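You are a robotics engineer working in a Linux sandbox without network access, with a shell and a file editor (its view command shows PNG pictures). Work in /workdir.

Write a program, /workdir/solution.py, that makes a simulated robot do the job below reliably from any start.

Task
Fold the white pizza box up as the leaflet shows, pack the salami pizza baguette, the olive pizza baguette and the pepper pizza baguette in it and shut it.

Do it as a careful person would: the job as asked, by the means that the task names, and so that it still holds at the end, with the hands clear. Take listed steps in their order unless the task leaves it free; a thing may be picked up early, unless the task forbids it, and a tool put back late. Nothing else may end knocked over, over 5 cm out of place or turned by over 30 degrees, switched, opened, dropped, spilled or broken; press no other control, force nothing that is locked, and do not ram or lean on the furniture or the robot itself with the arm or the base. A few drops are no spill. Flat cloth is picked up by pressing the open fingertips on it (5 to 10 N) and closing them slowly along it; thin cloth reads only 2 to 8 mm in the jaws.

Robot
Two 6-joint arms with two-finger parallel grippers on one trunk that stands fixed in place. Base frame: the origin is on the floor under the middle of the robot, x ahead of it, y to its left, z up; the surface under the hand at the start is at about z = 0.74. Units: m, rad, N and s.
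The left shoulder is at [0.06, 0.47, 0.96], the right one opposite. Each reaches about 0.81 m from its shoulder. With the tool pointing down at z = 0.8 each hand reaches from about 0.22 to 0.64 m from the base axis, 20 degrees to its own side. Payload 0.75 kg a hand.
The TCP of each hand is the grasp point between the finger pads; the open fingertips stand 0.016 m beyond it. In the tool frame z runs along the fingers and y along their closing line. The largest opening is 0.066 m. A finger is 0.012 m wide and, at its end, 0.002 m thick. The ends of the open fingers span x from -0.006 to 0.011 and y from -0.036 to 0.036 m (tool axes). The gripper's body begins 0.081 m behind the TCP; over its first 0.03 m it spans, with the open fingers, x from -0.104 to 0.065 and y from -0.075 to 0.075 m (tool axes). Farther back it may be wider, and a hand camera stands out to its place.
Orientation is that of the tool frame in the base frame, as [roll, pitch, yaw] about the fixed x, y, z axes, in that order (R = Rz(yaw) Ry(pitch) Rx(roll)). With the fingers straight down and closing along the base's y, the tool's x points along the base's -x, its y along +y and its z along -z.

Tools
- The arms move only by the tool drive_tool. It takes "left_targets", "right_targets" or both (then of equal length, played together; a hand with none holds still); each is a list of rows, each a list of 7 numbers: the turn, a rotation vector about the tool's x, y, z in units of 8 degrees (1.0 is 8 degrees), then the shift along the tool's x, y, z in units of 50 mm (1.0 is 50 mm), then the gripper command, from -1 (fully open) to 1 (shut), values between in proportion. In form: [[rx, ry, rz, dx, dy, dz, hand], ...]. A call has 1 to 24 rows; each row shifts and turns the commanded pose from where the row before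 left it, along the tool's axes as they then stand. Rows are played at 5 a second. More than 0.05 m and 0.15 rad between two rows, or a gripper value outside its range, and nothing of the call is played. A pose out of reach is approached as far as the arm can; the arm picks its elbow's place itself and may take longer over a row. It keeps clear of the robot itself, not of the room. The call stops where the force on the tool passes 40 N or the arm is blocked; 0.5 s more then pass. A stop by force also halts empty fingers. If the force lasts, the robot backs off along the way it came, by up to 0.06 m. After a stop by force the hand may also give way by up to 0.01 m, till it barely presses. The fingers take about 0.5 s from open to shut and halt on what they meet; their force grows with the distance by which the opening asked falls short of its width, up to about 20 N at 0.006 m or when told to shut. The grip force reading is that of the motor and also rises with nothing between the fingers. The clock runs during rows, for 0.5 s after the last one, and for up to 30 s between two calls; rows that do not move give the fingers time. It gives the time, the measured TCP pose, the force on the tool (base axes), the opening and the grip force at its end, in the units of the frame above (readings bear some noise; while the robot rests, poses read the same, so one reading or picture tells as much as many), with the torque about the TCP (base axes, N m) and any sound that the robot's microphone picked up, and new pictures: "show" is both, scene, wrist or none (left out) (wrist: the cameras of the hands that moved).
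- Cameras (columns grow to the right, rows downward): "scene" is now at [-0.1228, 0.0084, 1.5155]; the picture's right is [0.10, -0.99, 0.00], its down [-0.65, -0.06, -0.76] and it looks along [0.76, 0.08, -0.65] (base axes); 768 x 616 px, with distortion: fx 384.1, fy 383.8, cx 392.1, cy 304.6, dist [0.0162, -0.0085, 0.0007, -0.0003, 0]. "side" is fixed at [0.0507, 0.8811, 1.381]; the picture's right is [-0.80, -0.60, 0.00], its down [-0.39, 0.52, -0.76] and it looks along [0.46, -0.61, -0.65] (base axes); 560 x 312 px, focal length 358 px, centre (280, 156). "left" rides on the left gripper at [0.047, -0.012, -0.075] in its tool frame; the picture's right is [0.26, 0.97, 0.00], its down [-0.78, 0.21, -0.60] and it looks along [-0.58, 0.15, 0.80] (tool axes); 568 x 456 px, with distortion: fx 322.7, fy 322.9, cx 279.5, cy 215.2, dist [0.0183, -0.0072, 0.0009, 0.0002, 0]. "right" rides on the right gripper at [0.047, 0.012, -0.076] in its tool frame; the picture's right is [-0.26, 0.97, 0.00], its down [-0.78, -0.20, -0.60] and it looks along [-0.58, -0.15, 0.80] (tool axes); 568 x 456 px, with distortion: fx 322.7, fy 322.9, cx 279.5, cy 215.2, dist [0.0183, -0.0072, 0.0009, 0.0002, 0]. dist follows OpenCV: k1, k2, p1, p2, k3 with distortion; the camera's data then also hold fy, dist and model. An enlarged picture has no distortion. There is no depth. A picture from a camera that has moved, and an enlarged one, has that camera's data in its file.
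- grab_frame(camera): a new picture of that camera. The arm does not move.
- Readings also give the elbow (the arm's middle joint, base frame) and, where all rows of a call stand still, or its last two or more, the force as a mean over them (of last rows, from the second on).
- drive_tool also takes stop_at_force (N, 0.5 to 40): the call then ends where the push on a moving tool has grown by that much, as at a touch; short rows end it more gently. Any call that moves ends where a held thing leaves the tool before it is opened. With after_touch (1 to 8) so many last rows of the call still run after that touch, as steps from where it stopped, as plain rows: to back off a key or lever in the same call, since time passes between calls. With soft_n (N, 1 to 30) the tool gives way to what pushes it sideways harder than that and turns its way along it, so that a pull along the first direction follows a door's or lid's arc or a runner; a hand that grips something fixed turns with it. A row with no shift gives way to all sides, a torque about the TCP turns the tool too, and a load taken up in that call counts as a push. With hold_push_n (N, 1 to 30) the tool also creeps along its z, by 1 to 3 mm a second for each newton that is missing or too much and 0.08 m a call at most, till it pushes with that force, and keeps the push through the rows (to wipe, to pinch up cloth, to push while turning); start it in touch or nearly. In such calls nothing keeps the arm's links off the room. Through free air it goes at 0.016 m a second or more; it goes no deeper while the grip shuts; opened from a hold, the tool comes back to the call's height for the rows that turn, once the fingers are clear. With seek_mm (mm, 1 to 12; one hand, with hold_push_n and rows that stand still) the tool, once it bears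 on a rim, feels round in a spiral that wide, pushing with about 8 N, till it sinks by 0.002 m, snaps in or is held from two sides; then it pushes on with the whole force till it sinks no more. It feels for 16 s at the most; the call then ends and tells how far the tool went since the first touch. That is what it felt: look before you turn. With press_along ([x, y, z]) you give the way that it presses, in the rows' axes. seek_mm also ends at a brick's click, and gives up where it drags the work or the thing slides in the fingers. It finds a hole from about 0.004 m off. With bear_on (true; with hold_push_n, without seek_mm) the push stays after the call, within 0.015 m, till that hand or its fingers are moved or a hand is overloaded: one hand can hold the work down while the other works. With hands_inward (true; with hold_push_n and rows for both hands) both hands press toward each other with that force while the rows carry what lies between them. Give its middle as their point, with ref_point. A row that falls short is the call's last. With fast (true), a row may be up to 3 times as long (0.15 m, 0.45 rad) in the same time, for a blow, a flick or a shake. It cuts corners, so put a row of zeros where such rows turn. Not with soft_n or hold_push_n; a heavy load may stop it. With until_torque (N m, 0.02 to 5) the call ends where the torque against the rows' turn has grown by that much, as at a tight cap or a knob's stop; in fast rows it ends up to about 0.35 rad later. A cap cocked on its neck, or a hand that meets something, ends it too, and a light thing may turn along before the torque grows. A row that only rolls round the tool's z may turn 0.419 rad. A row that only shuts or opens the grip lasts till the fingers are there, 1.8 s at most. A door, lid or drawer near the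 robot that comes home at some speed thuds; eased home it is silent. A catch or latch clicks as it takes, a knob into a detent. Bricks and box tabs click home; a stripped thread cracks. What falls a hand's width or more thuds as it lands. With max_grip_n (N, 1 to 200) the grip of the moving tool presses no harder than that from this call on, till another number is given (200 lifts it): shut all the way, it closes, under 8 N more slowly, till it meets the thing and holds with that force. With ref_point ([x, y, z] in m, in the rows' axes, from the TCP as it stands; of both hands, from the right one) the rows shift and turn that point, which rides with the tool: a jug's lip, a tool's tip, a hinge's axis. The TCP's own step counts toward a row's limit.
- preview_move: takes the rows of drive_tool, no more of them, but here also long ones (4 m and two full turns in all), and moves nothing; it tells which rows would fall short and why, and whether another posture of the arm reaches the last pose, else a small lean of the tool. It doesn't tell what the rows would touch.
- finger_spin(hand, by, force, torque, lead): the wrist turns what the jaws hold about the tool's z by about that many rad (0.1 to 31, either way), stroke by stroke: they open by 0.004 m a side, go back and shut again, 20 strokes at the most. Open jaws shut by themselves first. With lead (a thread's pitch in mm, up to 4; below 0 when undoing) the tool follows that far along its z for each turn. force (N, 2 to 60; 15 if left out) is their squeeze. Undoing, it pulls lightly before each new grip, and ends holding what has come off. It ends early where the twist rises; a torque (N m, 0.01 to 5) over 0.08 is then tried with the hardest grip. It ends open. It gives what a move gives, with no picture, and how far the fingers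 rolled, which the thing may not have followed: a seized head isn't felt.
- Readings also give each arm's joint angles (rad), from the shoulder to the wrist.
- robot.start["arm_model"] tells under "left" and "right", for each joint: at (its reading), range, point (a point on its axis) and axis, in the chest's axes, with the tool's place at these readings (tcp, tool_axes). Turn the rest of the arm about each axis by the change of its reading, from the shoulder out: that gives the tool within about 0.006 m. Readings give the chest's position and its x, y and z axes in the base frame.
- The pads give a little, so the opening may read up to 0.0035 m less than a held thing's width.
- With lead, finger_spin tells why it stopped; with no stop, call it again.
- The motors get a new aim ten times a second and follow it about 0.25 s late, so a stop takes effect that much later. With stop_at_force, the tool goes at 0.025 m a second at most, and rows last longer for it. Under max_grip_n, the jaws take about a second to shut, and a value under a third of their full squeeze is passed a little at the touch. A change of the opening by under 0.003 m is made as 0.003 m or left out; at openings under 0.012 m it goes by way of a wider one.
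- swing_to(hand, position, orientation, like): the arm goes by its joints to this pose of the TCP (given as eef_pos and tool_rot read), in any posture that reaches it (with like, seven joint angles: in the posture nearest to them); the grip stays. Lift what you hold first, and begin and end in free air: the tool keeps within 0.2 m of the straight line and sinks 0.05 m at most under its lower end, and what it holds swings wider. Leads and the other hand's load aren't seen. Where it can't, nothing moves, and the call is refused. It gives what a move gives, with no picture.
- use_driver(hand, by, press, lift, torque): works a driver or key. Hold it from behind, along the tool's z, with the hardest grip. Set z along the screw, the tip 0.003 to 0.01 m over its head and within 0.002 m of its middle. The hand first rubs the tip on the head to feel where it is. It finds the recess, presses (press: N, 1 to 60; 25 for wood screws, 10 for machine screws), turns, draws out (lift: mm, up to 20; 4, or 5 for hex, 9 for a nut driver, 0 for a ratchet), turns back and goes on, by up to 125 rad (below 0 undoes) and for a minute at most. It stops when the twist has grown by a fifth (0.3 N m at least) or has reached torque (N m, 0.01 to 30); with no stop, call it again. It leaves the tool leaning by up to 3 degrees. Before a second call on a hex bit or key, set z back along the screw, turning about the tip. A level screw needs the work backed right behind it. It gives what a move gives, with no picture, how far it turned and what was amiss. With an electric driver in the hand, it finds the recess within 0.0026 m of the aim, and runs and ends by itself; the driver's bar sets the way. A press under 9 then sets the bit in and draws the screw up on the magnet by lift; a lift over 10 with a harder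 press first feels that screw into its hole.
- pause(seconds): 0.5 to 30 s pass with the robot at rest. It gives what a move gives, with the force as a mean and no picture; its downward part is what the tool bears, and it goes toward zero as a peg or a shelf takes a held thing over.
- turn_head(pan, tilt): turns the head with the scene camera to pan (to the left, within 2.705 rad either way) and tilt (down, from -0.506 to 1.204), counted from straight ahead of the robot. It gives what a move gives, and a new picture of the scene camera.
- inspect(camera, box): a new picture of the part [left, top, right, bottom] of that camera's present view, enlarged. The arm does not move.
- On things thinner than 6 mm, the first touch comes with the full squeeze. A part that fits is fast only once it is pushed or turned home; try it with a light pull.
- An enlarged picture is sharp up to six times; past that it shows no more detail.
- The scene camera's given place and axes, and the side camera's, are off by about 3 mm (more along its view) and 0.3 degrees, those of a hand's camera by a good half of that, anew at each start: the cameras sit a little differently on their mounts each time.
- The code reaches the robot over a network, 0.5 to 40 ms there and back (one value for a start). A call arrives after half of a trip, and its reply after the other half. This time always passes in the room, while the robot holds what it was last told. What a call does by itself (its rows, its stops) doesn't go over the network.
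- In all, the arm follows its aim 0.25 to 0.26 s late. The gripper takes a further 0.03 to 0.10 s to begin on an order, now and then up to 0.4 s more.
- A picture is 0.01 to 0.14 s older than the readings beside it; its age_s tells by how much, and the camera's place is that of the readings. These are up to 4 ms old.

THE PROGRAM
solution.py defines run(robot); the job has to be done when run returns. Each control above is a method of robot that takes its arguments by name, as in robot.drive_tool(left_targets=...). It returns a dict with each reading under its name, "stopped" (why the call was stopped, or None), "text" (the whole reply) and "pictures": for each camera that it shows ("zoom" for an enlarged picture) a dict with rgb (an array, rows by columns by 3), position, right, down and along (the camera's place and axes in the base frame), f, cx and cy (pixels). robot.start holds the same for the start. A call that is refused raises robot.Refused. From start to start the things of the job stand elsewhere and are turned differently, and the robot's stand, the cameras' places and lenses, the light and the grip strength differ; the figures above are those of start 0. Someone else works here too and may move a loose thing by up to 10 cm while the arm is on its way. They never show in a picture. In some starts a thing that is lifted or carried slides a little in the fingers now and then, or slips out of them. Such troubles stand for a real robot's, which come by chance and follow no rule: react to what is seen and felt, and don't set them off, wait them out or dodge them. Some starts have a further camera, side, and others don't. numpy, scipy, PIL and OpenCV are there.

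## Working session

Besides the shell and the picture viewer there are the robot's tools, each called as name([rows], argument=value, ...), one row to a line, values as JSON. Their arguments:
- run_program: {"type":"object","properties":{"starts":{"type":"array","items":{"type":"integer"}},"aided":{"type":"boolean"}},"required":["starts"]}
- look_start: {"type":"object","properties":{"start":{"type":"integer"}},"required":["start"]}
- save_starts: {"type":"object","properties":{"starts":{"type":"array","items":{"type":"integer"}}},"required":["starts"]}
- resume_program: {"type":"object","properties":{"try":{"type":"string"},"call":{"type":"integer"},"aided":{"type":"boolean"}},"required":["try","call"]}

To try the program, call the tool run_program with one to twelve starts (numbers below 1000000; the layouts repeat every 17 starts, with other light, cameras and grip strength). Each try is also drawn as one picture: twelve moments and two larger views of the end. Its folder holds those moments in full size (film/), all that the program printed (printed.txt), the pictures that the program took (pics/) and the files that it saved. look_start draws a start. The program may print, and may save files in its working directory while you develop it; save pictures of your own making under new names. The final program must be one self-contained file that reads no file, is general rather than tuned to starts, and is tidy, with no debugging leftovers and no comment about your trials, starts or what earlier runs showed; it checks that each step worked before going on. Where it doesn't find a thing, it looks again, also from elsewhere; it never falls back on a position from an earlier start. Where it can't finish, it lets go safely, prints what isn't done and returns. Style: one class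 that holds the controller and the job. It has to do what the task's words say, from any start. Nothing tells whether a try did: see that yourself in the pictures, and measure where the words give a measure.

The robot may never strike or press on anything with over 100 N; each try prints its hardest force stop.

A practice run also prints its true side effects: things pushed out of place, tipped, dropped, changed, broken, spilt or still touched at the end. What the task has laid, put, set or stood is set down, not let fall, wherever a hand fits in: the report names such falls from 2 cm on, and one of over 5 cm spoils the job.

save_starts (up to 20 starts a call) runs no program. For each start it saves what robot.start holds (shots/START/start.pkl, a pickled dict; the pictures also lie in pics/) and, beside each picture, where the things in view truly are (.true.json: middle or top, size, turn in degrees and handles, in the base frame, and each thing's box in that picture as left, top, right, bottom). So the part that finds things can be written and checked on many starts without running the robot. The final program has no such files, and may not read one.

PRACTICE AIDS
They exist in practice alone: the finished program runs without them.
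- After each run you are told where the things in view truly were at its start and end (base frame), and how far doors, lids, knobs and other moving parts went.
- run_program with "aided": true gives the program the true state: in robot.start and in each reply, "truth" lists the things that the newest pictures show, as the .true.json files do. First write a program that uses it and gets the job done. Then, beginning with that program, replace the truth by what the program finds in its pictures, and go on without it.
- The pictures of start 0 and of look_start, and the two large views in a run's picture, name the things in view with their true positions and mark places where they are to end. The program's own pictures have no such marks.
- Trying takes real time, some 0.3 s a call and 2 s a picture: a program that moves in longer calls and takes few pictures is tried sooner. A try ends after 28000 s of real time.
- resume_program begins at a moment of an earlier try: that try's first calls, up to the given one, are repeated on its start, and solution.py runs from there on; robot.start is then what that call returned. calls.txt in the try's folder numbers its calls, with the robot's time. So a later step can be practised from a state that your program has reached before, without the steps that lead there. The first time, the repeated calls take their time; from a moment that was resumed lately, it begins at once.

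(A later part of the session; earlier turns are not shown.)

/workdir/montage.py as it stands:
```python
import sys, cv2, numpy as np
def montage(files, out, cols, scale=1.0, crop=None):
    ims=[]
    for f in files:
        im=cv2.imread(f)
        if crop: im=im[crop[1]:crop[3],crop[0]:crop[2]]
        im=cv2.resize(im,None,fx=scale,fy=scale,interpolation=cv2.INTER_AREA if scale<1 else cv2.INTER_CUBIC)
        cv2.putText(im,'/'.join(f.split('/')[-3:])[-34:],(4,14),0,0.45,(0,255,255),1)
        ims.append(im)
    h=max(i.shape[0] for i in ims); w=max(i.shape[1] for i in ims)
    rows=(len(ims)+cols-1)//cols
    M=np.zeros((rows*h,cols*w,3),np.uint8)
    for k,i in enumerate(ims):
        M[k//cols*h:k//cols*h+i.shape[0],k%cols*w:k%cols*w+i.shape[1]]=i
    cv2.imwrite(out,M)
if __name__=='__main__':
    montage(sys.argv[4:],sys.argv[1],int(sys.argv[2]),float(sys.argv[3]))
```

run_program(starts=[2], aided=true)

```text
start 2: the program ran to its end; ended at 5 s after 11 calls; force stops 0; side effects: none; picture: runs/002_start2/film.png
truly, at the start (base frame, m): white pizza box middle [0.461, 0.281, 0.741], turned -3.0 degrees; salami pizza baguette middle [0.536, -0.107, 0.754], turned 87.0 degrees; white pizza box inside top [0.461, 0.283, 0.743], turned -3.0 degrees; olive pizza baguette middle [0.456, -0.097, 0.754], turned 85.0 degrees; pepper pizza baguette middle [0.377, -0.086, 0.754], turned 83.0 degrees; white pizza box left side middle [0.33, 0.287, 0.741], turned to 0.0 degrees (shut 90.0, open 0.0); white pizza box front wall middle [0.455, 0.15, 0.741], turned to -0.0 degrees (shut 90.0, open 0.0); white pizza box left front ear middle [0.324, 0.155, 0.741], turned to -0.0 degrees (shut 90.0, open 0.0); white pizza box wall top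 middle [0.454, 0.122, 0.741], turned to -0.0 degrees (shut 90.0, open 0.0); white pizza box left back ear middle [0.336, 0.418, 0.741], turned to 0.0 degrees (shut 90.0, open 0.0); white pizza box back wall middle [0.467, 0.412, 0.741], turned to 0.0 degrees (shut 90.0, open 0.0); baking tray middle [0.456, -0.097, 0.746], turned 85.0 degrees; white pizza box inner wall middle [0.453, 0.095, 0.741], turned to 0.0 degrees (shut 90.0, open 0.0); white pizza box right side middle [0.592, 0.275, 0.741], turned to 0.0 degrees (shut 90.0, open 0.0); white pizza box right front ear middle [0.586, 0.143, 0.741], turned to -0.0 degrees (shut 90.0, open 0.0); white pizza box right back ear middle [0.598, 0.406, 0.741], turned to 0.0 degrees (shut 90.0, open 0.0)
truly, at the end (base frame, m): white pizza box middle [0.461, 0.281, 0.741], turned -3.0 degrees; salami pizza baguette middle [0.536, -0.107, 0.754], turned 87.0 degrees; white pizza box inside top [0.461, 0.283, 0.743], turned -3.0 degrees; olive pizza baguette middle [0.456, -0.097, 0.754], turned 85.0 degrees; pepper pizza baguette middle [0.377, -0.086, 0.754], turned 83.0 degrees; white pizza box left lid wing middle [0.351, 0.547, 0.741], turned to 0.0 degrees (shut 90.0, open 0.0); blue t-shirt middle [0.49, -0.395, 0.779], its own corners (two of the hem, then the upper outer ends) [[0.409, -0.39, 0.746], [0.485, -0.372, 0.745], [0.506, -0.493, 0.745], [0.429, -0.322, 0.747]], the middle of its top edge [0.582, -0.448, 0.746], 17% lying open; white tub middle [0.481, -0.405, 0.777], turned -90.0 degrees; white pizza box lid flap middle [0.478, 0.66, 0.741], turned to 0.0 degrees (shut 90.0, open 0.0); white pizza box lid middle [0.472, 0.538, 0.741], turned to 0.0 degrees (shut 90.0, open 0.0); white pizza box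 left back ear middle [0.336, 0.418, 0.741], turned to 0.0 degrees (shut 90.0, open 0.0); green shorts middle [0.477, 0.867, 0.777], its own corners (two of the hem, then the upper outer ends) [[0.425, 0.876, 0.745], [0.43, 0.759, 0.745], [0.538, 0.744, 0.747], [0.565, 0.894, 0.747]], the middle of its top edge [0.493, 0.789, 0.745], 18% lying open; white pizza box back wall middle [0.467, 0.412, 0.741], turned to 0.0 degrees (shut 90.0, open 0.0); red tub middle [0.476, 0.858, 0.777], turned -90.0 degrees
truly, parts that move: white pizza box left side turns from 90 (shut) to 0 (open) degrees: 0 at the start, 0 to 0 on the way, 0 at the end; white pizza box front wall turns from 90 (shut) to 0 (open) degrees: -0 at the start, -0 to -0 on the way, -0 at the end; white pizza box left front ear turns from 90 (shut) to 0 (open) degrees: -0 at the start, -0 to -0 on the way, -0 at the end; white pizza box wall top turns from 90 (shut) to 0 (open) degrees: -0 at the start, -0 to -0 on the way, -0 at the end; white pizza box left back ear turns from 90 (shut) to 0 (open) degrees: 0 at the start, 0 to 0 on the way, 0 at the end; white pizza box back wall turns from 90 (shut) to 0 (open) degrees: 0 at the start, 0 to 0 on the way, 0 at the end; white pizza box inner wall turns from 90 (shut) to 0 (open) degrees: 0 at the start, 0 to 0 on the way, 0 at the end; white pizza box right side turns from 90 (shut) to 0 (open) degrees: 0 at the start, 0 to 0 on the way, 0 at the end
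'white pizza box right side', 'centre': [0.592, 0.275, 0.741], 'moves': 'turns', 'axis': [-0.04, -1.0, 0.0], 'pivot': [0.567, 0.276, 0.741], 'now': 0.0, 'shut_open': [90.0, 0.0]}, {'name': 'white pizza box right front ear', 'centre': [0.586, 0.143, 0.741], 'handles': [[0.581, 0.12, 0.741]], 'moves': 'turns', 'axis': [-1.0, 0.04, 0.0], 'pivot': [0.588, 0.172, 0.741], 'now': -0.0, 'shut_open': [90.0, 0.0]}, {'name': 'white pizza box right back ear', 'centre': [0.598, 0.406, 0.741], 'handles': [[0.594, 0.427, 0.741]], 'moves': 'turns', 'axis': [1.0, -0.04, 0.0], 'pivot': [0.597, 0.378, 0.741], 'now': 0.0, 'shut_open': [90.0, 0.0]}]
time_s: 2.0
left_eef_pos: [0.3051, 0.6218, 1.093]
left_tool_rot: [3.141, -0.021, -2.642]
left_contact_force: [7.0, 3.6, 3.7]
left_torque: [0.11, -0.29, 0.02]
left_grip_width: 0.0659
left_gripper_force: 0.1
left_joint angles: [-0.553, -0.216, 0.0, 1.698, -0.002, 1.682, -0.056]
left_elbow: [0.0548, 0.4668, 1.2661]
right_eef_pos: [0.2847, -0.0544, 1.0463]
right_tool_rot: [-3.131, -0.005, -3.14]
right_contact_force: [-3.2, -5.7, -2.6]
right_torque: [0.2, -0.11, -0.01]
right_grip_width: 0.0659
right_gripper_force: 0.0
right_joint angles: [1.075, 0.421, 0.0, 1.028, 0.002, 1.705, 1.072]
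right_elbow: [0.144, -0.3137, 1.2091]
chest position: [0.0, 0.0001, 0.9602]
chest axes: [[1.0, 0.0001, 0.0], [-0.0001, 1.0, 0.0], [0.0, 0.0, 1.0]]
head pan, tilt: [-0.056, 1.089]
time_s: 3.7
left_eef_pos: [0.3035, 0.6216, 1.0934]
left_tool_rot: [3.141, -0.021, -2.642]
left_contact_force: [5.9, 3.1, 3.5]
left_torque: [0.13, -0.25, 0.05]
left_grip_width: 0.0659
left_gripper_force: 0.1
left_joint angles: [-0.557, -0.22, 0.0, 1.7, -0.002, 1.684, -0.058]
left_elbow: [0.0539, 0.466, 1.266]
right_eef_pos: [0.3031, -0.4177, 1.0941]
right_tool_rot: [-3.14, -0.023, 3.14]
right_contact_force: [7.6, 1.6, 4.2]
right_torque: [0.09, 0.02, 0.0]
right_grip_width: 0.0659
right_gripper_force: 0.1
right_joint angles: [0.211, -0.344, 0.0, 1.81, 0.002, 1.698, 0.211]
right_elbow: [0.016, -0.479, 1.2632]
chest position: [0.0, 0.0001, 0.9602]
chest axes: [[1.0, -0.0001, 0.0], [0.0001, 1.0, 0.0], [0.0, 0.0, 1.0]]
head pan, tilt: [-0.056, 1.089]
425.5398098899497 233.40119156689465
3.84 times; it has an f, cx and cy of its own {'position': array([-0.1299,  0.0237,  1.5078]), 'right': array([ 0.2945, -0.9557,  0.    ]), 'down': array([-0.6861, -0.2114, -0.6961]), 'along': array([ 0.6652,  0.205 , -0.718 ]), 'f': 1365.6, 'cx': 257.8, 'cy': 582.0, 'age_s': 0.114, 'rgb': (614, 768, 3)}
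```

```bash
cd /workdir; ls -R runs/002_start2; cat runs/002_start2/calls.txt
```

```text
runs/002_start2:
calls.txt
film
film.png
pics
printed.txt
solution.py

runs/002_start2/film:
00_0s.png
01_0s.png
02_0s.png
03_5s.png
04_5s.png
05_5s.png
06_5s.png
07_5s.png
08_5s.png
09_5s.png
10_5s.png
11_5s.png

runs/002_start2/pics:
000_left.json
000_left.png
000_right.json
000_right.png
000_scene.json
000_scene.png
000_side.json
000_side.png
003_scene.json
003_scene.png
004_zoom.json
004_zoom.png
005_zoom.json
005_zoom.png
006_zoom.json
006_zoom.png
007_zoom.json
007_zoom.png
008_zoom.json
008_zoom.png
009_zoom.json
009_zoom.png
010_zoom.json
010_zoom.png
011_zoom.json
011_zoom.png
1 2.0 s swing_to
2 3.7 s swing_to
3 4.9 s turn_head
4 5.0 s inspect
5 5.0 s inspect
6 5.0 s inspect
7 5.0 s inspect
8 5.0 s inspect
9 5.1 s inspect
10 5.1 s inspect
11 5.1 s inspect
```

View /workdir/runs/002_start2/pics/004_zoom.png

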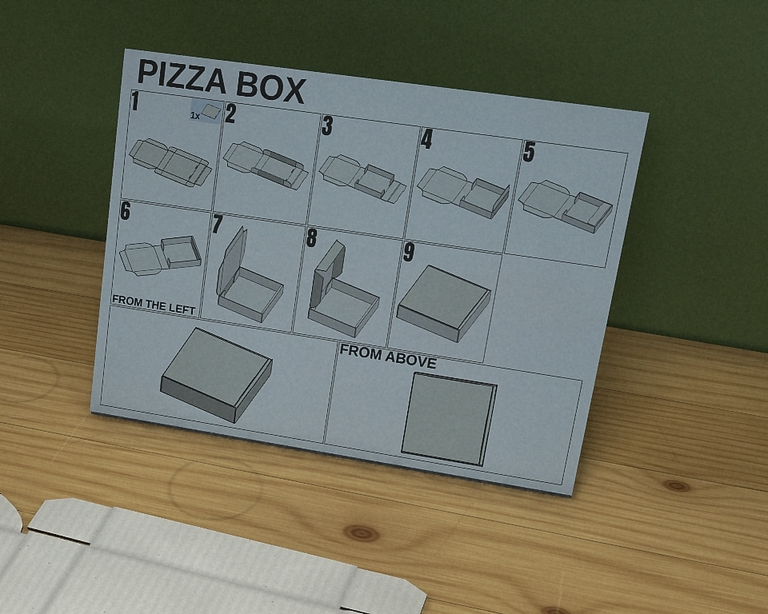

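View /workdir/runs/002_start2/pics/009_zoom.png

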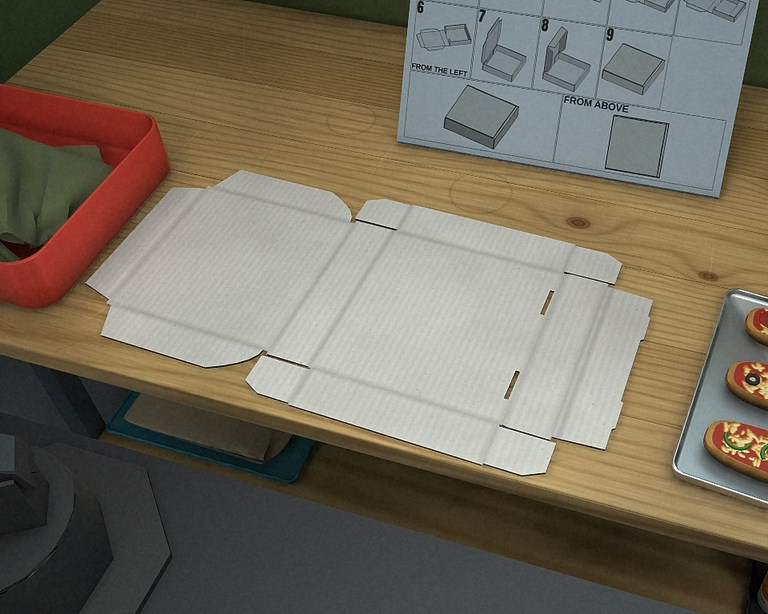

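View /workdir/runs/002_start2/film.png

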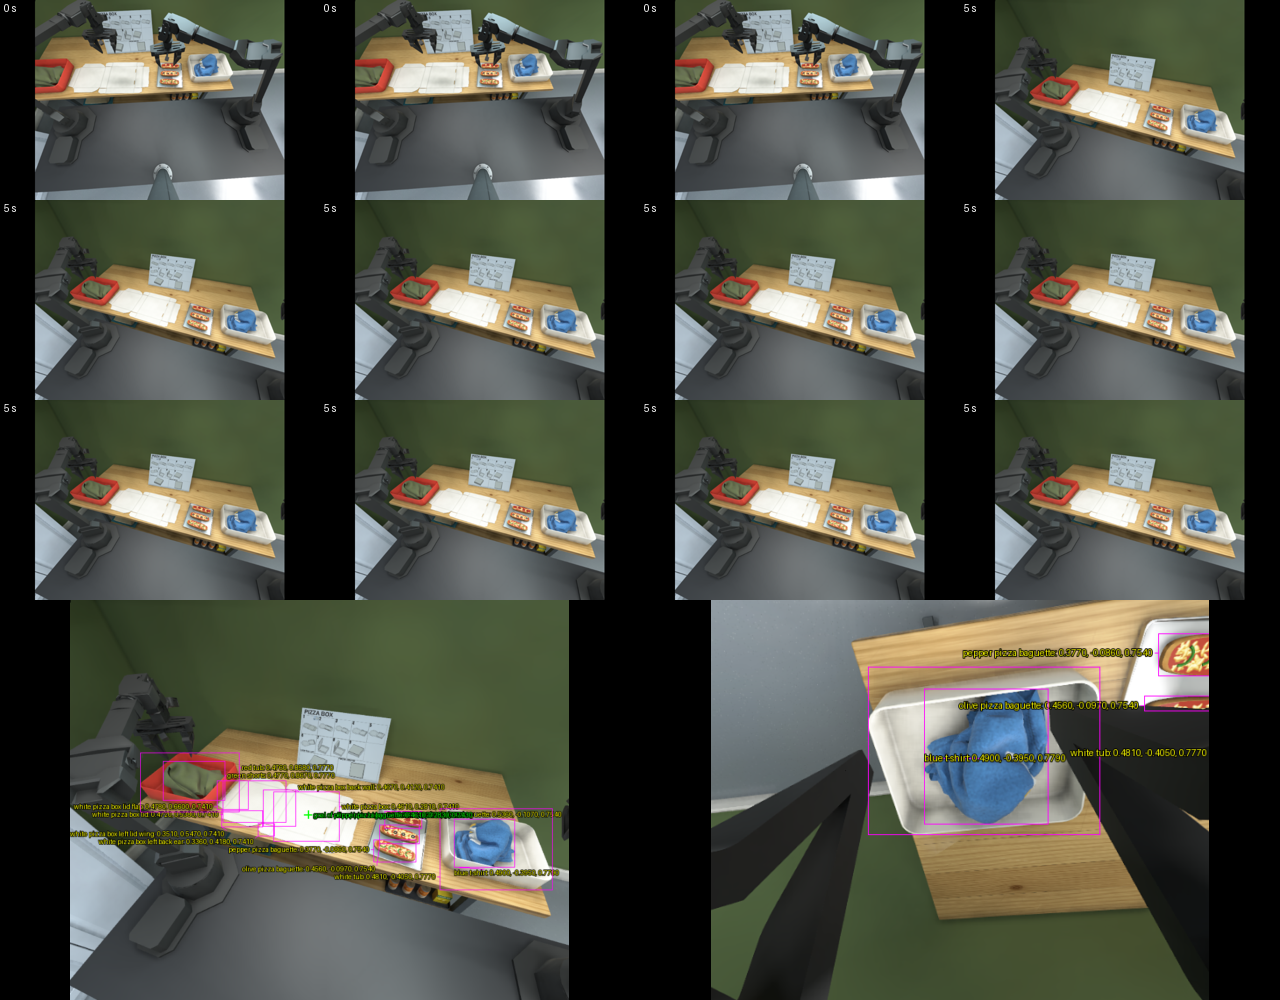

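```bash
cd /workdir; python3 -c "
import cv2
from montage import *
montage([f'runs/002_start2/pics/00{i}_zoom.png' for i in (5,6,7,8)],'m1.png',2,1.2)
montage([f'runs/002_start2/pics/0{i}_zoom.png' for i in (11,10)],'m2.png',2,1.2)
"
```

```text
(no output)
```

View /workdir/m1.png

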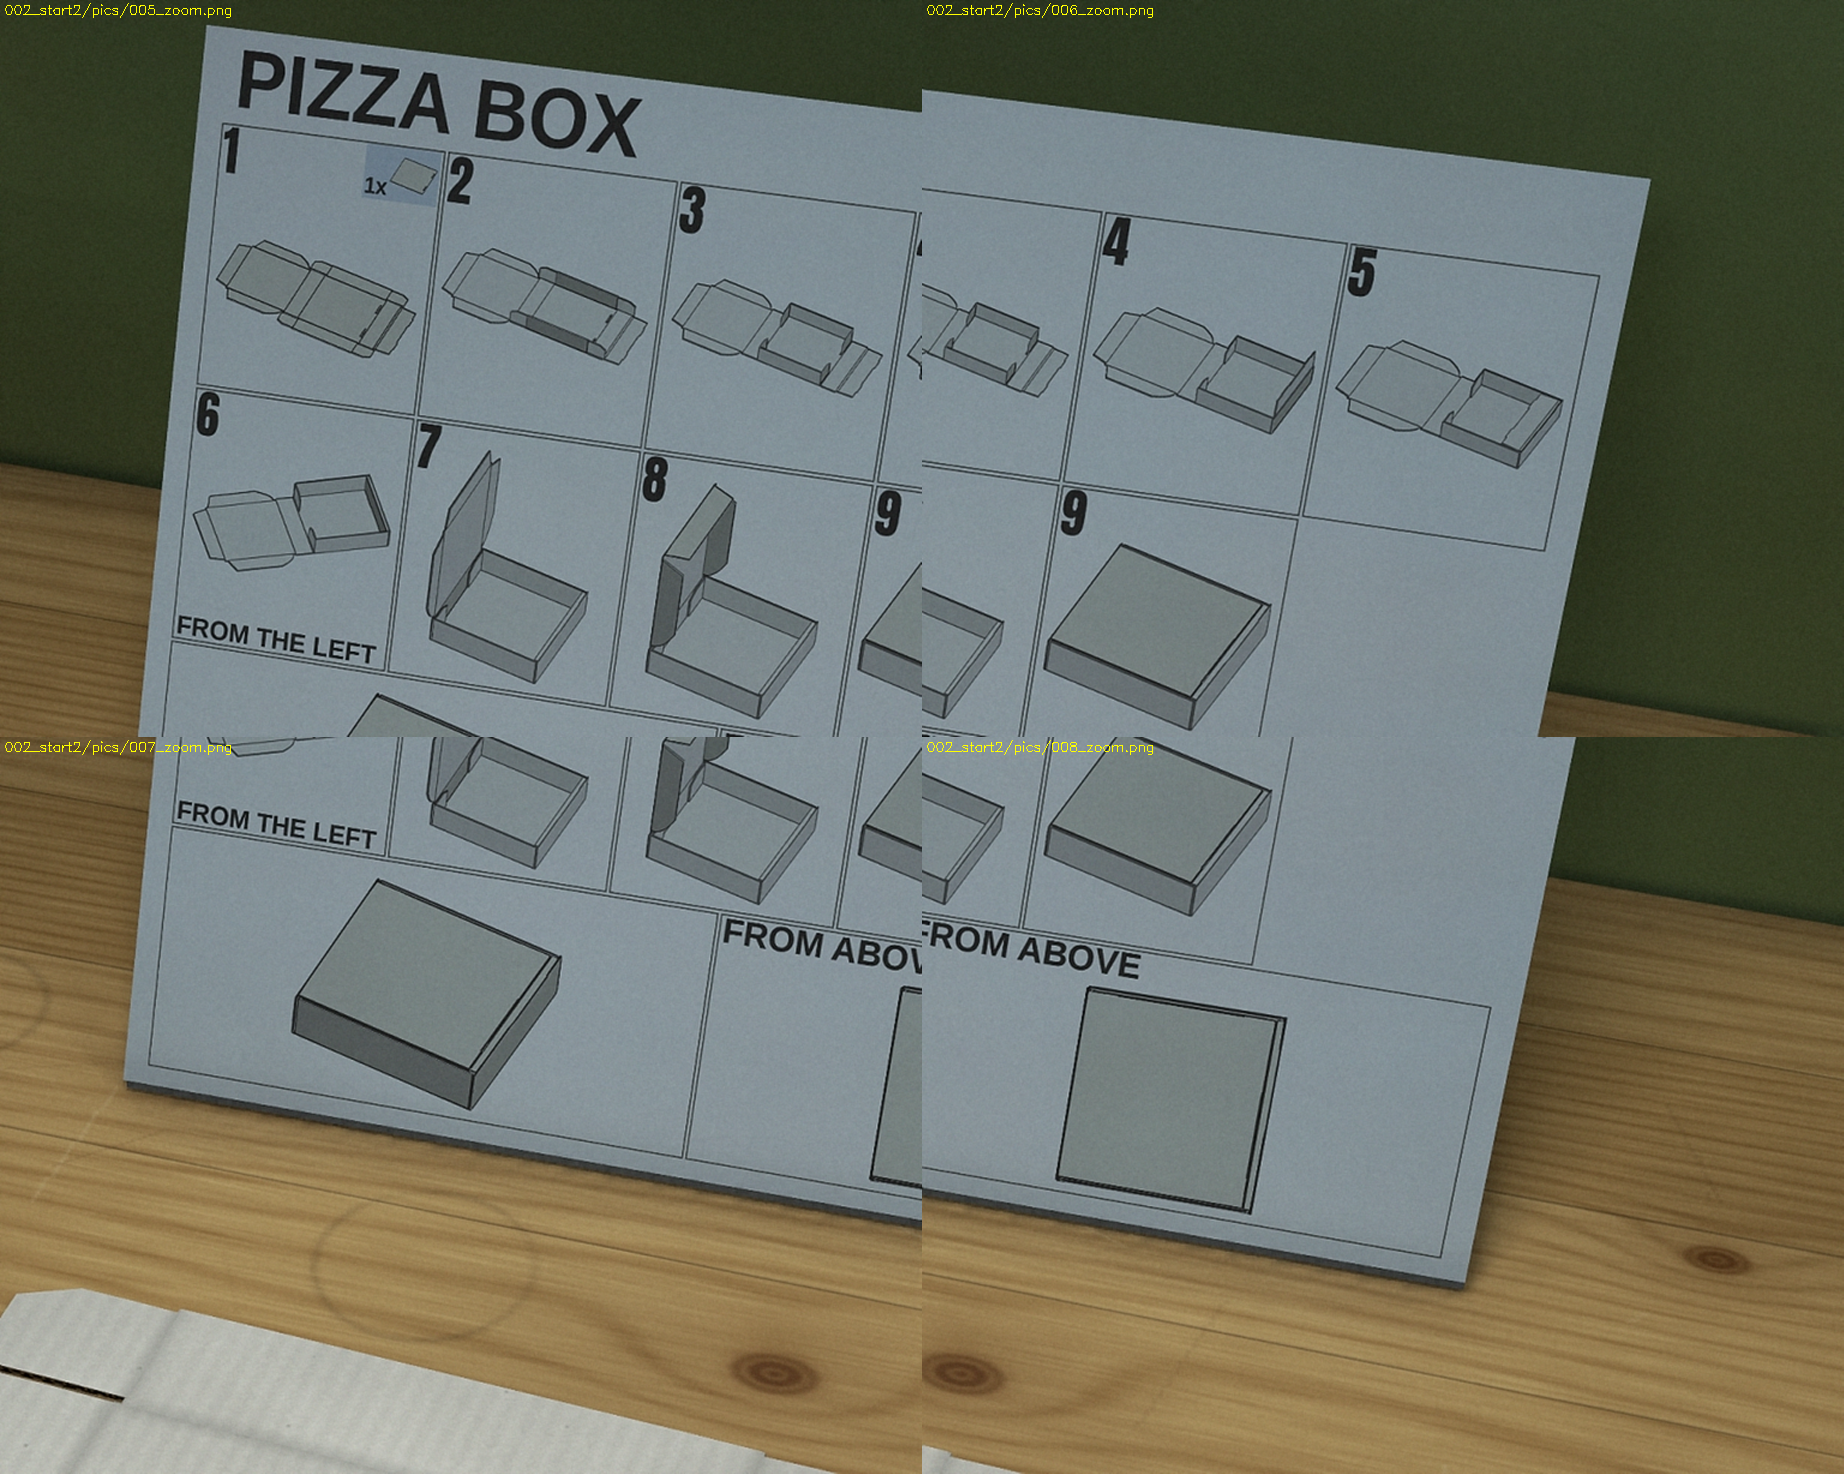

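View /workdir/m2.png

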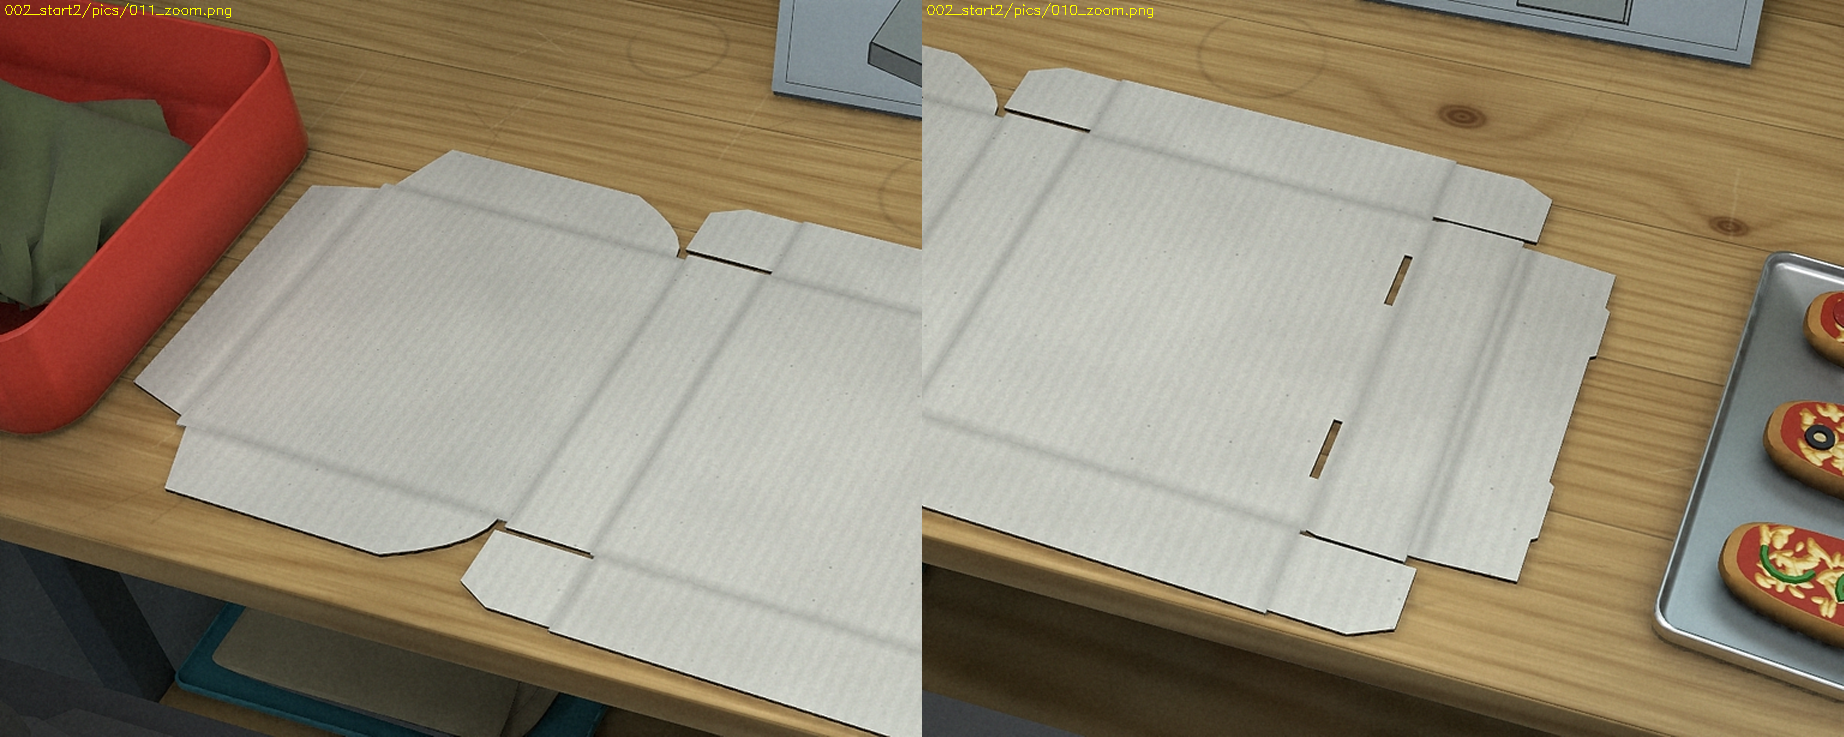

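```bash
cd /workdir; cat > geo0.py <<'E'
import json,numpy as np,cv2,collections
P=collections.defaultdict(list)
for i in range(17):
    T={}
    for c in ['scene','left','right','side']:
        for t in json.load(open(f'shots/{i}/pics/000_{c}.true.json'))['things']: T[t['name']]=t
    b=T['white pizza box'];c=np.array(b['centre'])
    # yaw from the parts
    a=np.radians(b['yaw'])
    R=np.array([[np.cos(a),-np.sin(a),0],[np.sin(a),np.cos(a),0],[0,0,1]])
    for n,t in T.items():
        if 'pivot' in t:
            P[n].append(np.r_[R.T@(np.array(t['pivot'])-c),R.T@(np.array(t['centre'])-c),R.T@t['axis']])
    print(i,[n for n in T if 'pizza' not in n])
np.set_printoptions(precision=4,suppress=True,linewidth=150)
for n,v in P.items(): print(n[16:].ljust(18),len(v),np.mean(v,0))
# rectify
def rect(f,c,yaw,z=0.743,s=2500):
    j=json.load(open(f+'.json'));im=cv2.imread(f+'.png')
    a=np.radians(yaw)
    Y,X=np.meshgrid(0.44-np.arange(int(0.68*s))/s,0.18-np.arange(int(0.36*s))/s)
    W=np.stack([c[0]+np.cos(a)*X-np.sin(a)*Y,c[1]+np.sin(a)*X+np.cos(a)*Y,0*X+z],-1)-j['position']
    d=W@j['along'];u=j['cx']+j['f']*(W@j['right'])/d;v=j['cy']+j['f']*(W@j['down'])/d
    o=cv2.remap(im,u.astype('f4'),v.astype('f4'),cv2.INTER_CUBIC)
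    for y in np.arange(-0.2,0.44,0.05): cv2.line(o,(int((0.44-y)*s),0),(int((0.44-y)*s),12),(255,0,0)); cv2.putText(o,'%.2f'%y,(int((0.44-y)*s),26),0,.5,(255,0,0))
    return o
a=rect('runs/002_start2/pics/010_zoom',(0.461,0.281),-2.6);b=rect('runs/002_start2/pics/011_zoom',(0.461,0.281),-2.6)
a[:,:800]=b[:,:800]
cv2.imwrite('m1.png',a)
E
python3 geo0.py
```

```text
0 ['baking tray']
1 ['baking tray', 'blue t-shirt', 'white tub']
2 ['baking tray']
3 ['baking tray']
4 ['baking tray', 'blue t-shirt', 'white tub']
5 ['baking tray', 'blue t-shirt', 'white tub']
6 ['baking tray']
7 ['baking tray', 'blue t-shirt', 'white tub']
8 ['baking tray']
9 ['baking tray']
10 ['baking tray']
11 ['baking tray']
12 ['baking tray']
13 ['baking tray']
14 ['baking tray', 'blue t-shirt', 'white tub']
15 ['baking tray', 'blue t-shirt']
16 ['blue t-shirt']
left side          17 [-0.1064 -0.0001  0.     -0.1311 -0.0001  0.     -0.0012  1.0003  0.    ]
left back ear      17 [-0.1317  0.1031  0.     -0.131   0.1306  0.      1.0003  0.0012  0.    ]
back wall          17 [-0.      0.1065  0.      0.      0.1313  0.      1.0003  0.0012  0.    ]
left front ear     17 [-0.1316 -0.1035  0.     -0.1309 -0.1327  0.     -1.0003 -0.0012  0.    ]
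front wall         17 [ 0.0001 -0.1066  0.      0.0001 -0.1313  0.     -1.0003 -0.0012  0.    ]
left lid wing      6 [-0.1015  0.2575  0.     -0.1209  0.2606  0.      0.0005  0.9999  0.    ]
lid                2 [-0.0006  0.1559  0.     -0.0011  0.2573  0.      0.9984  0.0034  0.    ]
right side         12 [ 0.1064  0.0001  0.      0.1311  0.0002  0.      0.0034 -1.0007  0.    ]
right back ear     9 [0.1312 0.1037 0.     0.1302 0.1314 0.     1.001  0.0048 0.    ]
wall top           17 [ 0.0001 -0.1557  0.      0.0002 -0.1591  0.     -1.0003 -0.0012  0.    ]
inner wall         15 [ 0.0001 -0.1626  0.      0.0002 -0.1866  0.     -1.0006 -0.0009  0.    ]
right front ear    11 [ 0.132  -0.1031  0.      0.1312 -0.1323  0.     -1.0009 -0.0024  0.    ]
```

View /workdir/m1.png

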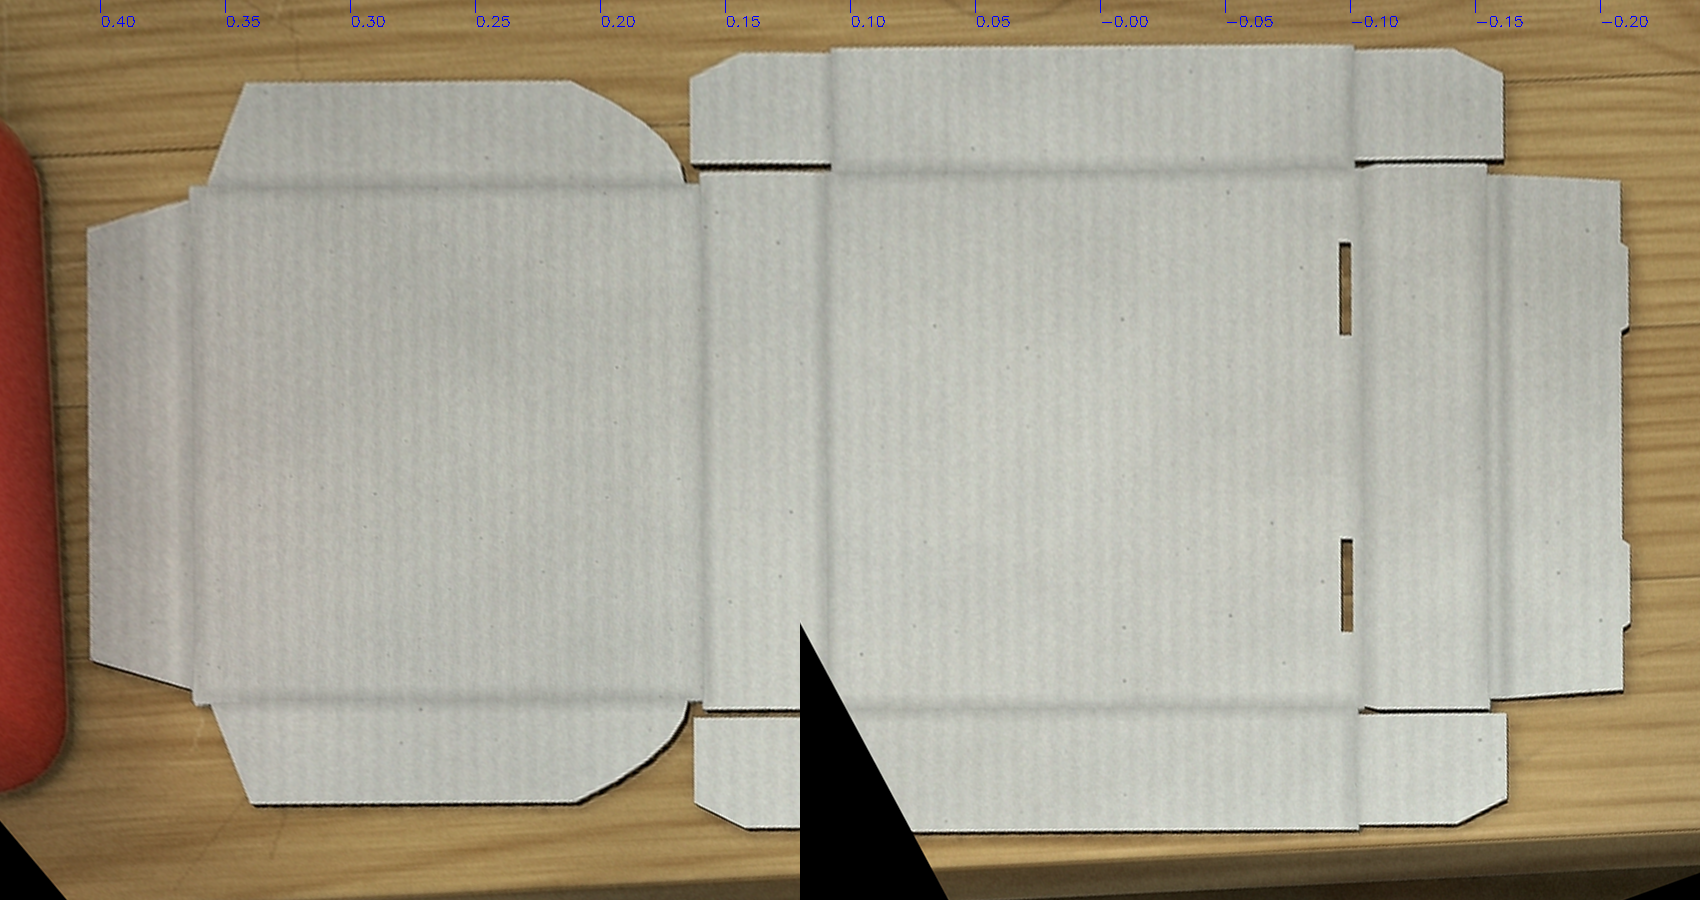

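```bash
cd /workdir
cat > dev.py <<'E'
import numpy as np, json
from scipy.spatial.transform import Rotation as Rot
np.set_printoptions(precision=4,suppress=True,linewidth=170)
DOWN=np.diag([-1.,1,-1])
def Rz(a): return Rot.from_euler('z',a,degrees=True).as_matrix()
def Ry(a): return Rot.from_euler('y',a,degrees=True).as_matrix()
def Rx(a): return Rot.from_euler('x',a,degrees=True).as_matrix()
class Dev:
    def __init__(s,robot):
        s.r=robot; s.last=robot.start; s.cmd={}; s.g={'left':-1,'right':-1}
        for h in ('left','right'): s.cmd[h]=s.pose(h)
    def pose(s,h):
        return np.array(s.last[h+'_eef_pos']),Rot.from_euler('xyz',s.last[h+'_tool_rot']).as_matrix()
    def rows(s,h,poses):
        p,R=s.cmd[h];out=[]
        for q,Q,g in poses:
            out.append([*(Rot.from_matrix(R.T@Q).as_rotvec()/np.radians(8)),*(R.T@(q-p)/0.05),g]);p,R=q,Q
        s.cmd[h]=(p,R);s.g[h]=g
        return [[float(x) for x in r] for r in out]
    def line(s,h,q,Q=None,g=None,step=0.03,astep=0.12):
        p,R=s.cmd[h];q=np.array(q,float);Q=R if Q is None else Q;g=s.g[h] if g is None else g
        w=Rot.from_matrix(R.T@Q).as_rotvec()
        n=int(max(1,np.ceil(np.linalg.norm(q-p)/step),np.ceil(np.linalg.norm(w)/astep)))
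        return [(p+(q-p)*k/n,R@Rot.from_rotvec(w*k/n).as_matrix(),g) for k in range(1,n+1)]
    def play(s,h,poses,**kw):
        for i in range(0,len(poses),24):
            s.last=s.r.drive_tool(**{h+'_targets':s.rows(h,poses[i:i+24])},**kw)
        return s.last
    def go(s,h,q,Q=None,g=None,step=0.03,tag='',**kw):
        s.play(h,s.line(h,q,Q,g,step),**kw); s.rep(h,tag); return s.last
    def rep(s,h,tag=''):
        p,R=s.pose(h);c,C=s.cmd[h]
        print(tag,h,'t',s.last['time_s'],'cmd',c,'err mm',np.round((p-c)*1000,1),'deg',np.round(Rot.from_matrix(R@C.T).as_rotvec(degrees=True),1),'F',s.last[h+'_contact_force'],'w',s.last[h+'_grip_width'],s.last['stopped'] or '')
    def zoom(s,X,half=64,cam='scene'):
        p=s.cam[cam];d=np.array(X)-p['position']
        u,v=p['cx']+p['f']*d@p['right']/(d@p['along']),p['cy']+p['f']*d@p['down']/(d@p['along'])
        return s.r.inspect(camera=cam,box=[int(u-half),int(v-half*.8),int(u+half),int(v+half*.8)])['pictures']['zoom']
    def head(s,pan,tilt):
        r=s.r.turn_head(pan=pan,tilt=tilt); s.cam=dict(s.r.start['pictures']); s.cam['scene']=r['pictures']['scene']
E
cat > solution.py <<'E'
import sys; sys.path.insert(0,'/workdir')
from dev import *
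def run(robot):
    d=Dev(robot)
    d.head(0.2,0.85)
    h='right'
    p=d.cmd[h][0]
    for i in range(3): d.go(h,p,tag='hold')
    d.go('left',[0.35,0.62,1.05],DOWN)
    d.go(h,[0.40,0.0,0.92],DOWN);d.zoom([0.4,0,1.0],80)
    for i in range(2): d.go(h,[0.40,0.0,0.92],tag='hold')
    d.go(h,[0.40,0.0,0.92],Rz(90)@DOWN,g=1);d.zoom([0.4,0,1.0],80)
    d.go(h,[0.40,0.1,0.92],Rx(60)@Rz(90)@DOWN,g=-1);d.zoom([0.4,0.05,0.95],80)
    d.go(h,[0.40,0.0,0.92],Ry(30)@Rz(90)@DOWN,g=1);d.zoom([0.4,0,0.95],40)
    d.go(h,[0.40,0.0,0.92],Ry(30)@DOWN,g=1);d.zoom([0.4,0,0.95],40)
    d.go(h,[0.40,0.0,0.92],Ry(30)@DOWN,g=-1);d.zoom([0.4,0,0.95],40)
    d.go(h,[0.46,0.25,0.85],DOWN,g=1,show='wrist')
    for z in [0.80,0.785,0.78,0.775,0.77,0.765,0.76,0.755,0.75,0.745,0.74,0.73,0.74,0.75,0.76,0.77,0.78,0.79]:
        d.go(h,[0.46,0.25,z])
        if z==0.75: d.zoom([0.46,0.25,0.76],64); robot.grab_frame(camera='right')
    print(d.last['text'])
E
```

```text
(no output)
```

run_program(starts=[2], aided=true)

```text
start 2: the program ran to its end; ended at 36 s after 42 calls; force stops 0; side effects: none; picture: runs/003_start2/film.png
truly, at the start (base frame, m): white pizza box middle [0.461, 0.281, 0.741], turned -3.0 degrees; salami pizza baguette middle [0.536, -0.107, 0.754], turned 87.0 degrees; white pizza box inside top [0.461, 0.283, 0.743], turned -3.0 degrees; olive pizza baguette middle [0.456, -0.097, 0.754], turned 85.0 degrees; pepper pizza baguette middle [0.377, -0.086, 0.754], turned 83.0 degrees; white pizza box left side middle [0.33, 0.287, 0.741], turned to 0.0 degrees (shut 90.0, open 0.0); white pizza box front wall middle [0.455, 0.15, 0.741], turned to -0.0 degrees (shut 90.0, open 0.0); white pizza box left front ear middle [0.324, 0.155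, 0.741], turned to -0.0 degrees (shut 90.0, open 0.0); white pizza box wall top middle [0.454, 0.122, 0.741], turned to -0.0 degrees (shut 90.0, open 0.0); white pizza box left back ear middle [0.336, 0.418, 0.741], turned to 0.0 degrees (shut 90.0, open 0.0); white pizza box back wall middle [0.467, 0.412, 0.741], turned to 0.0 degrees (shut 90.0, open 0.0); baking tray middle [0.456, -0.097, 0.746], turned 85.0 degrees; white pizza box inner wall middle [0.453, 0.095, 0.741], turned to 0.0 degrees (shut 90.0, open 0.0); white pizza box right side middle [0.592, 0.275, 0.741], turned to 0.0 degrees (shut 90.0, open 0.0); white pizza box right front ear middle [0.586, 0.143, 0.741], turned to -0.0 degrees (shut 90.0, open 0.0); white pizza box right back ear middle [0.598, 0.406, 0.741], turned to 0.0 degrees (shut 90.0, open 0.0)
truly, at the end (base frame, m): white pizza box middle [0.461, 0.281, 0.741], turned -3.0 degrees; salami pizza baguette middle [0.536, -0.107, 0.754], turned 87.0 degrees; white pizza box inside top [0.461, 0.283, 0.743], turned -3.0 degrees; olive pizza baguette middle [0.456, -0.097, 0.754], turned 85.0 degrees; pepper pizza baguette middle [0.377, -0.086, 0.754], turned 83.0 degrees; white pizza box inner wall middle [0.453, 0.095, 0.741], turned to 0.0 degrees (shut 90.0, open 0.0); white pizza box wall top middle [0.454, 0.122, 0.741], turned to -0.0 degrees (shut 90.0, open 0.0); white pizza box left front ear middle [0.324, 0.155, 0.741], turned to -0.0 degrees (shut 90.0, open 0.0); white pizza box front wall middle [0.455, 0.15, 0.741], turned to -0.0 degrees (shut 90.0, open 0.0); baking tray middle [0.456, -0.097, 0.746], turned 85.0 degrees; white pizza box right front ear middle [0.586, 0.143, 0.741], turned to -0.0 degrees (shut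 90.0, open 0.0); white pizza box left side middle [0.33, 0.287, 0.741], turned to 0.0 degrees (shut 90.0, open 0.0); white pizza box left lid wing middle [0.351, 0.547, 0.741], turned to 0.0 degrees (shut 90.0, open 0.0); white pizza box right side middle [0.592, 0.275, 0.741], turned to 0.0 degrees (shut 90.0, open 0.0); white pizza box lid flap middle [0.478, 0.66, 0.741], turned to 0.0 degrees (shut 90.0, open 0.0); white pizza box lid middle [0.472, 0.538, 0.741], turned to 0.0 degrees (shut 90.0, open 0.0)
truly, parts that move: white pizza box left side turns from 90 (shut) to 0 (open) degrees: 0 at the start, 0 to 0 on the way, 0 at the end; white pizza box front wall turns from 90 (shut) to 0 (open) degrees: -0 at the start, -0 to -0 on the way, -0 at the end; white pizza box left front ear turns from 90 (shut) to 0 (open) degrees: -0 at the start, -0 to -0 on the way, -0 at the end; white pizza box wall top turns from 90 (shut) to 0 (open) degrees: -0 at the start, -0 to -0 on the way, -0 at the end; white pizza box left back ear turns from 90 (shut) to 0 (open) degrees: 0 at the start, 0 to 0 on the way, 0 at the end; white pizza box back wall turns from 90 (shut) to 0 (open) degrees: 0 at the start, 0 to 0 on the way, 0 at the end; white pizza box inner wall turns from 90 (shut) to 0 (open) degrees: 0 at the start, 0 to 0 on the way, 0 at the end; white pizza box right side turns from 90 (shut) to 0 (open) degrees: 0 at the start, 0 to 0 on the way, 0 at the end
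  0.775] err mm [ -82.9 -181.2   86.8] deg [23.7 18.7 -0.2] F [-7.1, -10.0, 1.3] w 0.0 
 right t 26.5 cmd [0.46 0.25 0.77] err mm [ -84.7 -178.9   88. ] deg [23.7 18.8 -0.1] F [-5.9, -8.3, 1.8] w 0.0 
 right t 27.2 cmd [0.46  0.25  0.765] err mm [ -85.5 -176.7   91.2] deg [23.9 18.5 -0.2] F [2.3, 2.4, 3.8] w 0.0 
 right t 28.0 cmd [0.46 0.25 0.76] err mm [ -87.3 -175.3   89.9] deg [23.7 18.6 -0.1] F [-4.8, -7.4, 1.7] w 0.0 
 right t 28.7 cmd [0.46  0.25  0.755] err mm [ -88.9 -172.7   88.2] deg [23.7 18.7 -0.2] F [-11.0, -14.6, 0.9] w 0.0 
 right t 29.5 cmd [0.46 0.25 0.75] err mm [ -91.2 -171.1   90. ] deg [23.5 18.7 -0. ] F [-5.7, -7.8, 1.9] w 0.0 
 right t 30.3 cmd [0.46  0.25  0.745] err mm [ -92.7 -169.8   90.2] deg [23.5 18.8 -0. ] F [-9.7, -14.7, 2.3] w 0.0 
 right t 31.0 cmd [0.46 0.25 0.74] err mm [ -94.  -167.7   91.4] deg [23.6 18.7 -0. ] F [-3.2, -5.4, 1.2] w 0.0 
 right t 31.7 cmd [0.46 0.25 0.73] err mm [ -97.2 -163.6   92.9] deg [23.6 18.7 -0. ] F [-5.6, -8.8, 2.8] w 0.0 
 right t 32.4 cmd [0.46 0.25 0.74] err mm [ -96.6 -166.6   77.9] deg [23.  19.1 -0.4] F [6.5, 8.6, -0.9] w 0.0 
 right t 33.1 cmd [0.46 0.25 0.75] err mm [ -94.3 -172.    65. ] deg [22.4 19.7 -0.8] F [10.2, 14.3, -4.0] w 0.0 
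 right t 33.9 cmd [0.46 0.25 0.76] err mm [ -92.7 -177.2   56.6] deg [21.6 20.3 -0.8] F [0.2, 0.5, -5.5] w 0.0 
 right t 34.6 cmd [0.46 0.25 0.77] err mm [ -88.9 -179.    59.3] deg [22.1 19.8 -0.8] F [13.3, 16.7, -3.8] w 0.0 
 right t 35.3 cmd [0.46 0.25 0.78] err mm [ -85.8 -183.9   58.6] deg [22.1 19.8 -0.8] F [12.6, 16.0, -3.1] w 0.0 
 right t 36.0 cmd [0.46 0.25 0.79] err mm [ -83.9 -188.8   53.8] deg [21.6 20.3 -0.8] F [-0.2, 0.4, -5.4] w 0.0 
time_s: 36.0
left_eef_pos: [0.3488, 0.6209, 1.048]
left_tool_rot: [-3.126, 0.004, -3.139]
left_contact_force: [-0.6, -0.6, -0.1]
left_torque: [0.01, 0.03, 0.04]
left_grip_width: 0.0659
left_gripper_force: 0.1
left_joint angles: [-0.49, -0.108, 0.0, 1.735, 0.014, 1.518, -0.49]
left_elbow: [0.0841, 0.483, 1.2651]
right_eef_pos: [0.3761, 0.0612, 0.8438]
right_tool_rot: [2.751, -0.348, -3.086]
right_contact_force: [-0.2, 0.4, -5.4]
right_torque: [0.19, -0.14, -0.12]
right_grip_width: 0.0
right_gripper_force: 18.4
right_joint angles: [0.874, 1.148, 0.0, 0.461, 0.517, 1.475, 0.852]
right_elbow: [0.2511, -0.2412, 1.0288]
right joints allow a turn about the tool's z of: [2.094, -3.84]
chest position: [0.0, 0.0001, 0.9602]
chest axes: [[1.0, 0.0, 0.0], [0.0, 1.0, 0.0], [0.0, 0.0, 1.0]]
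head pan, tilt: [0.199, 0.852]
```

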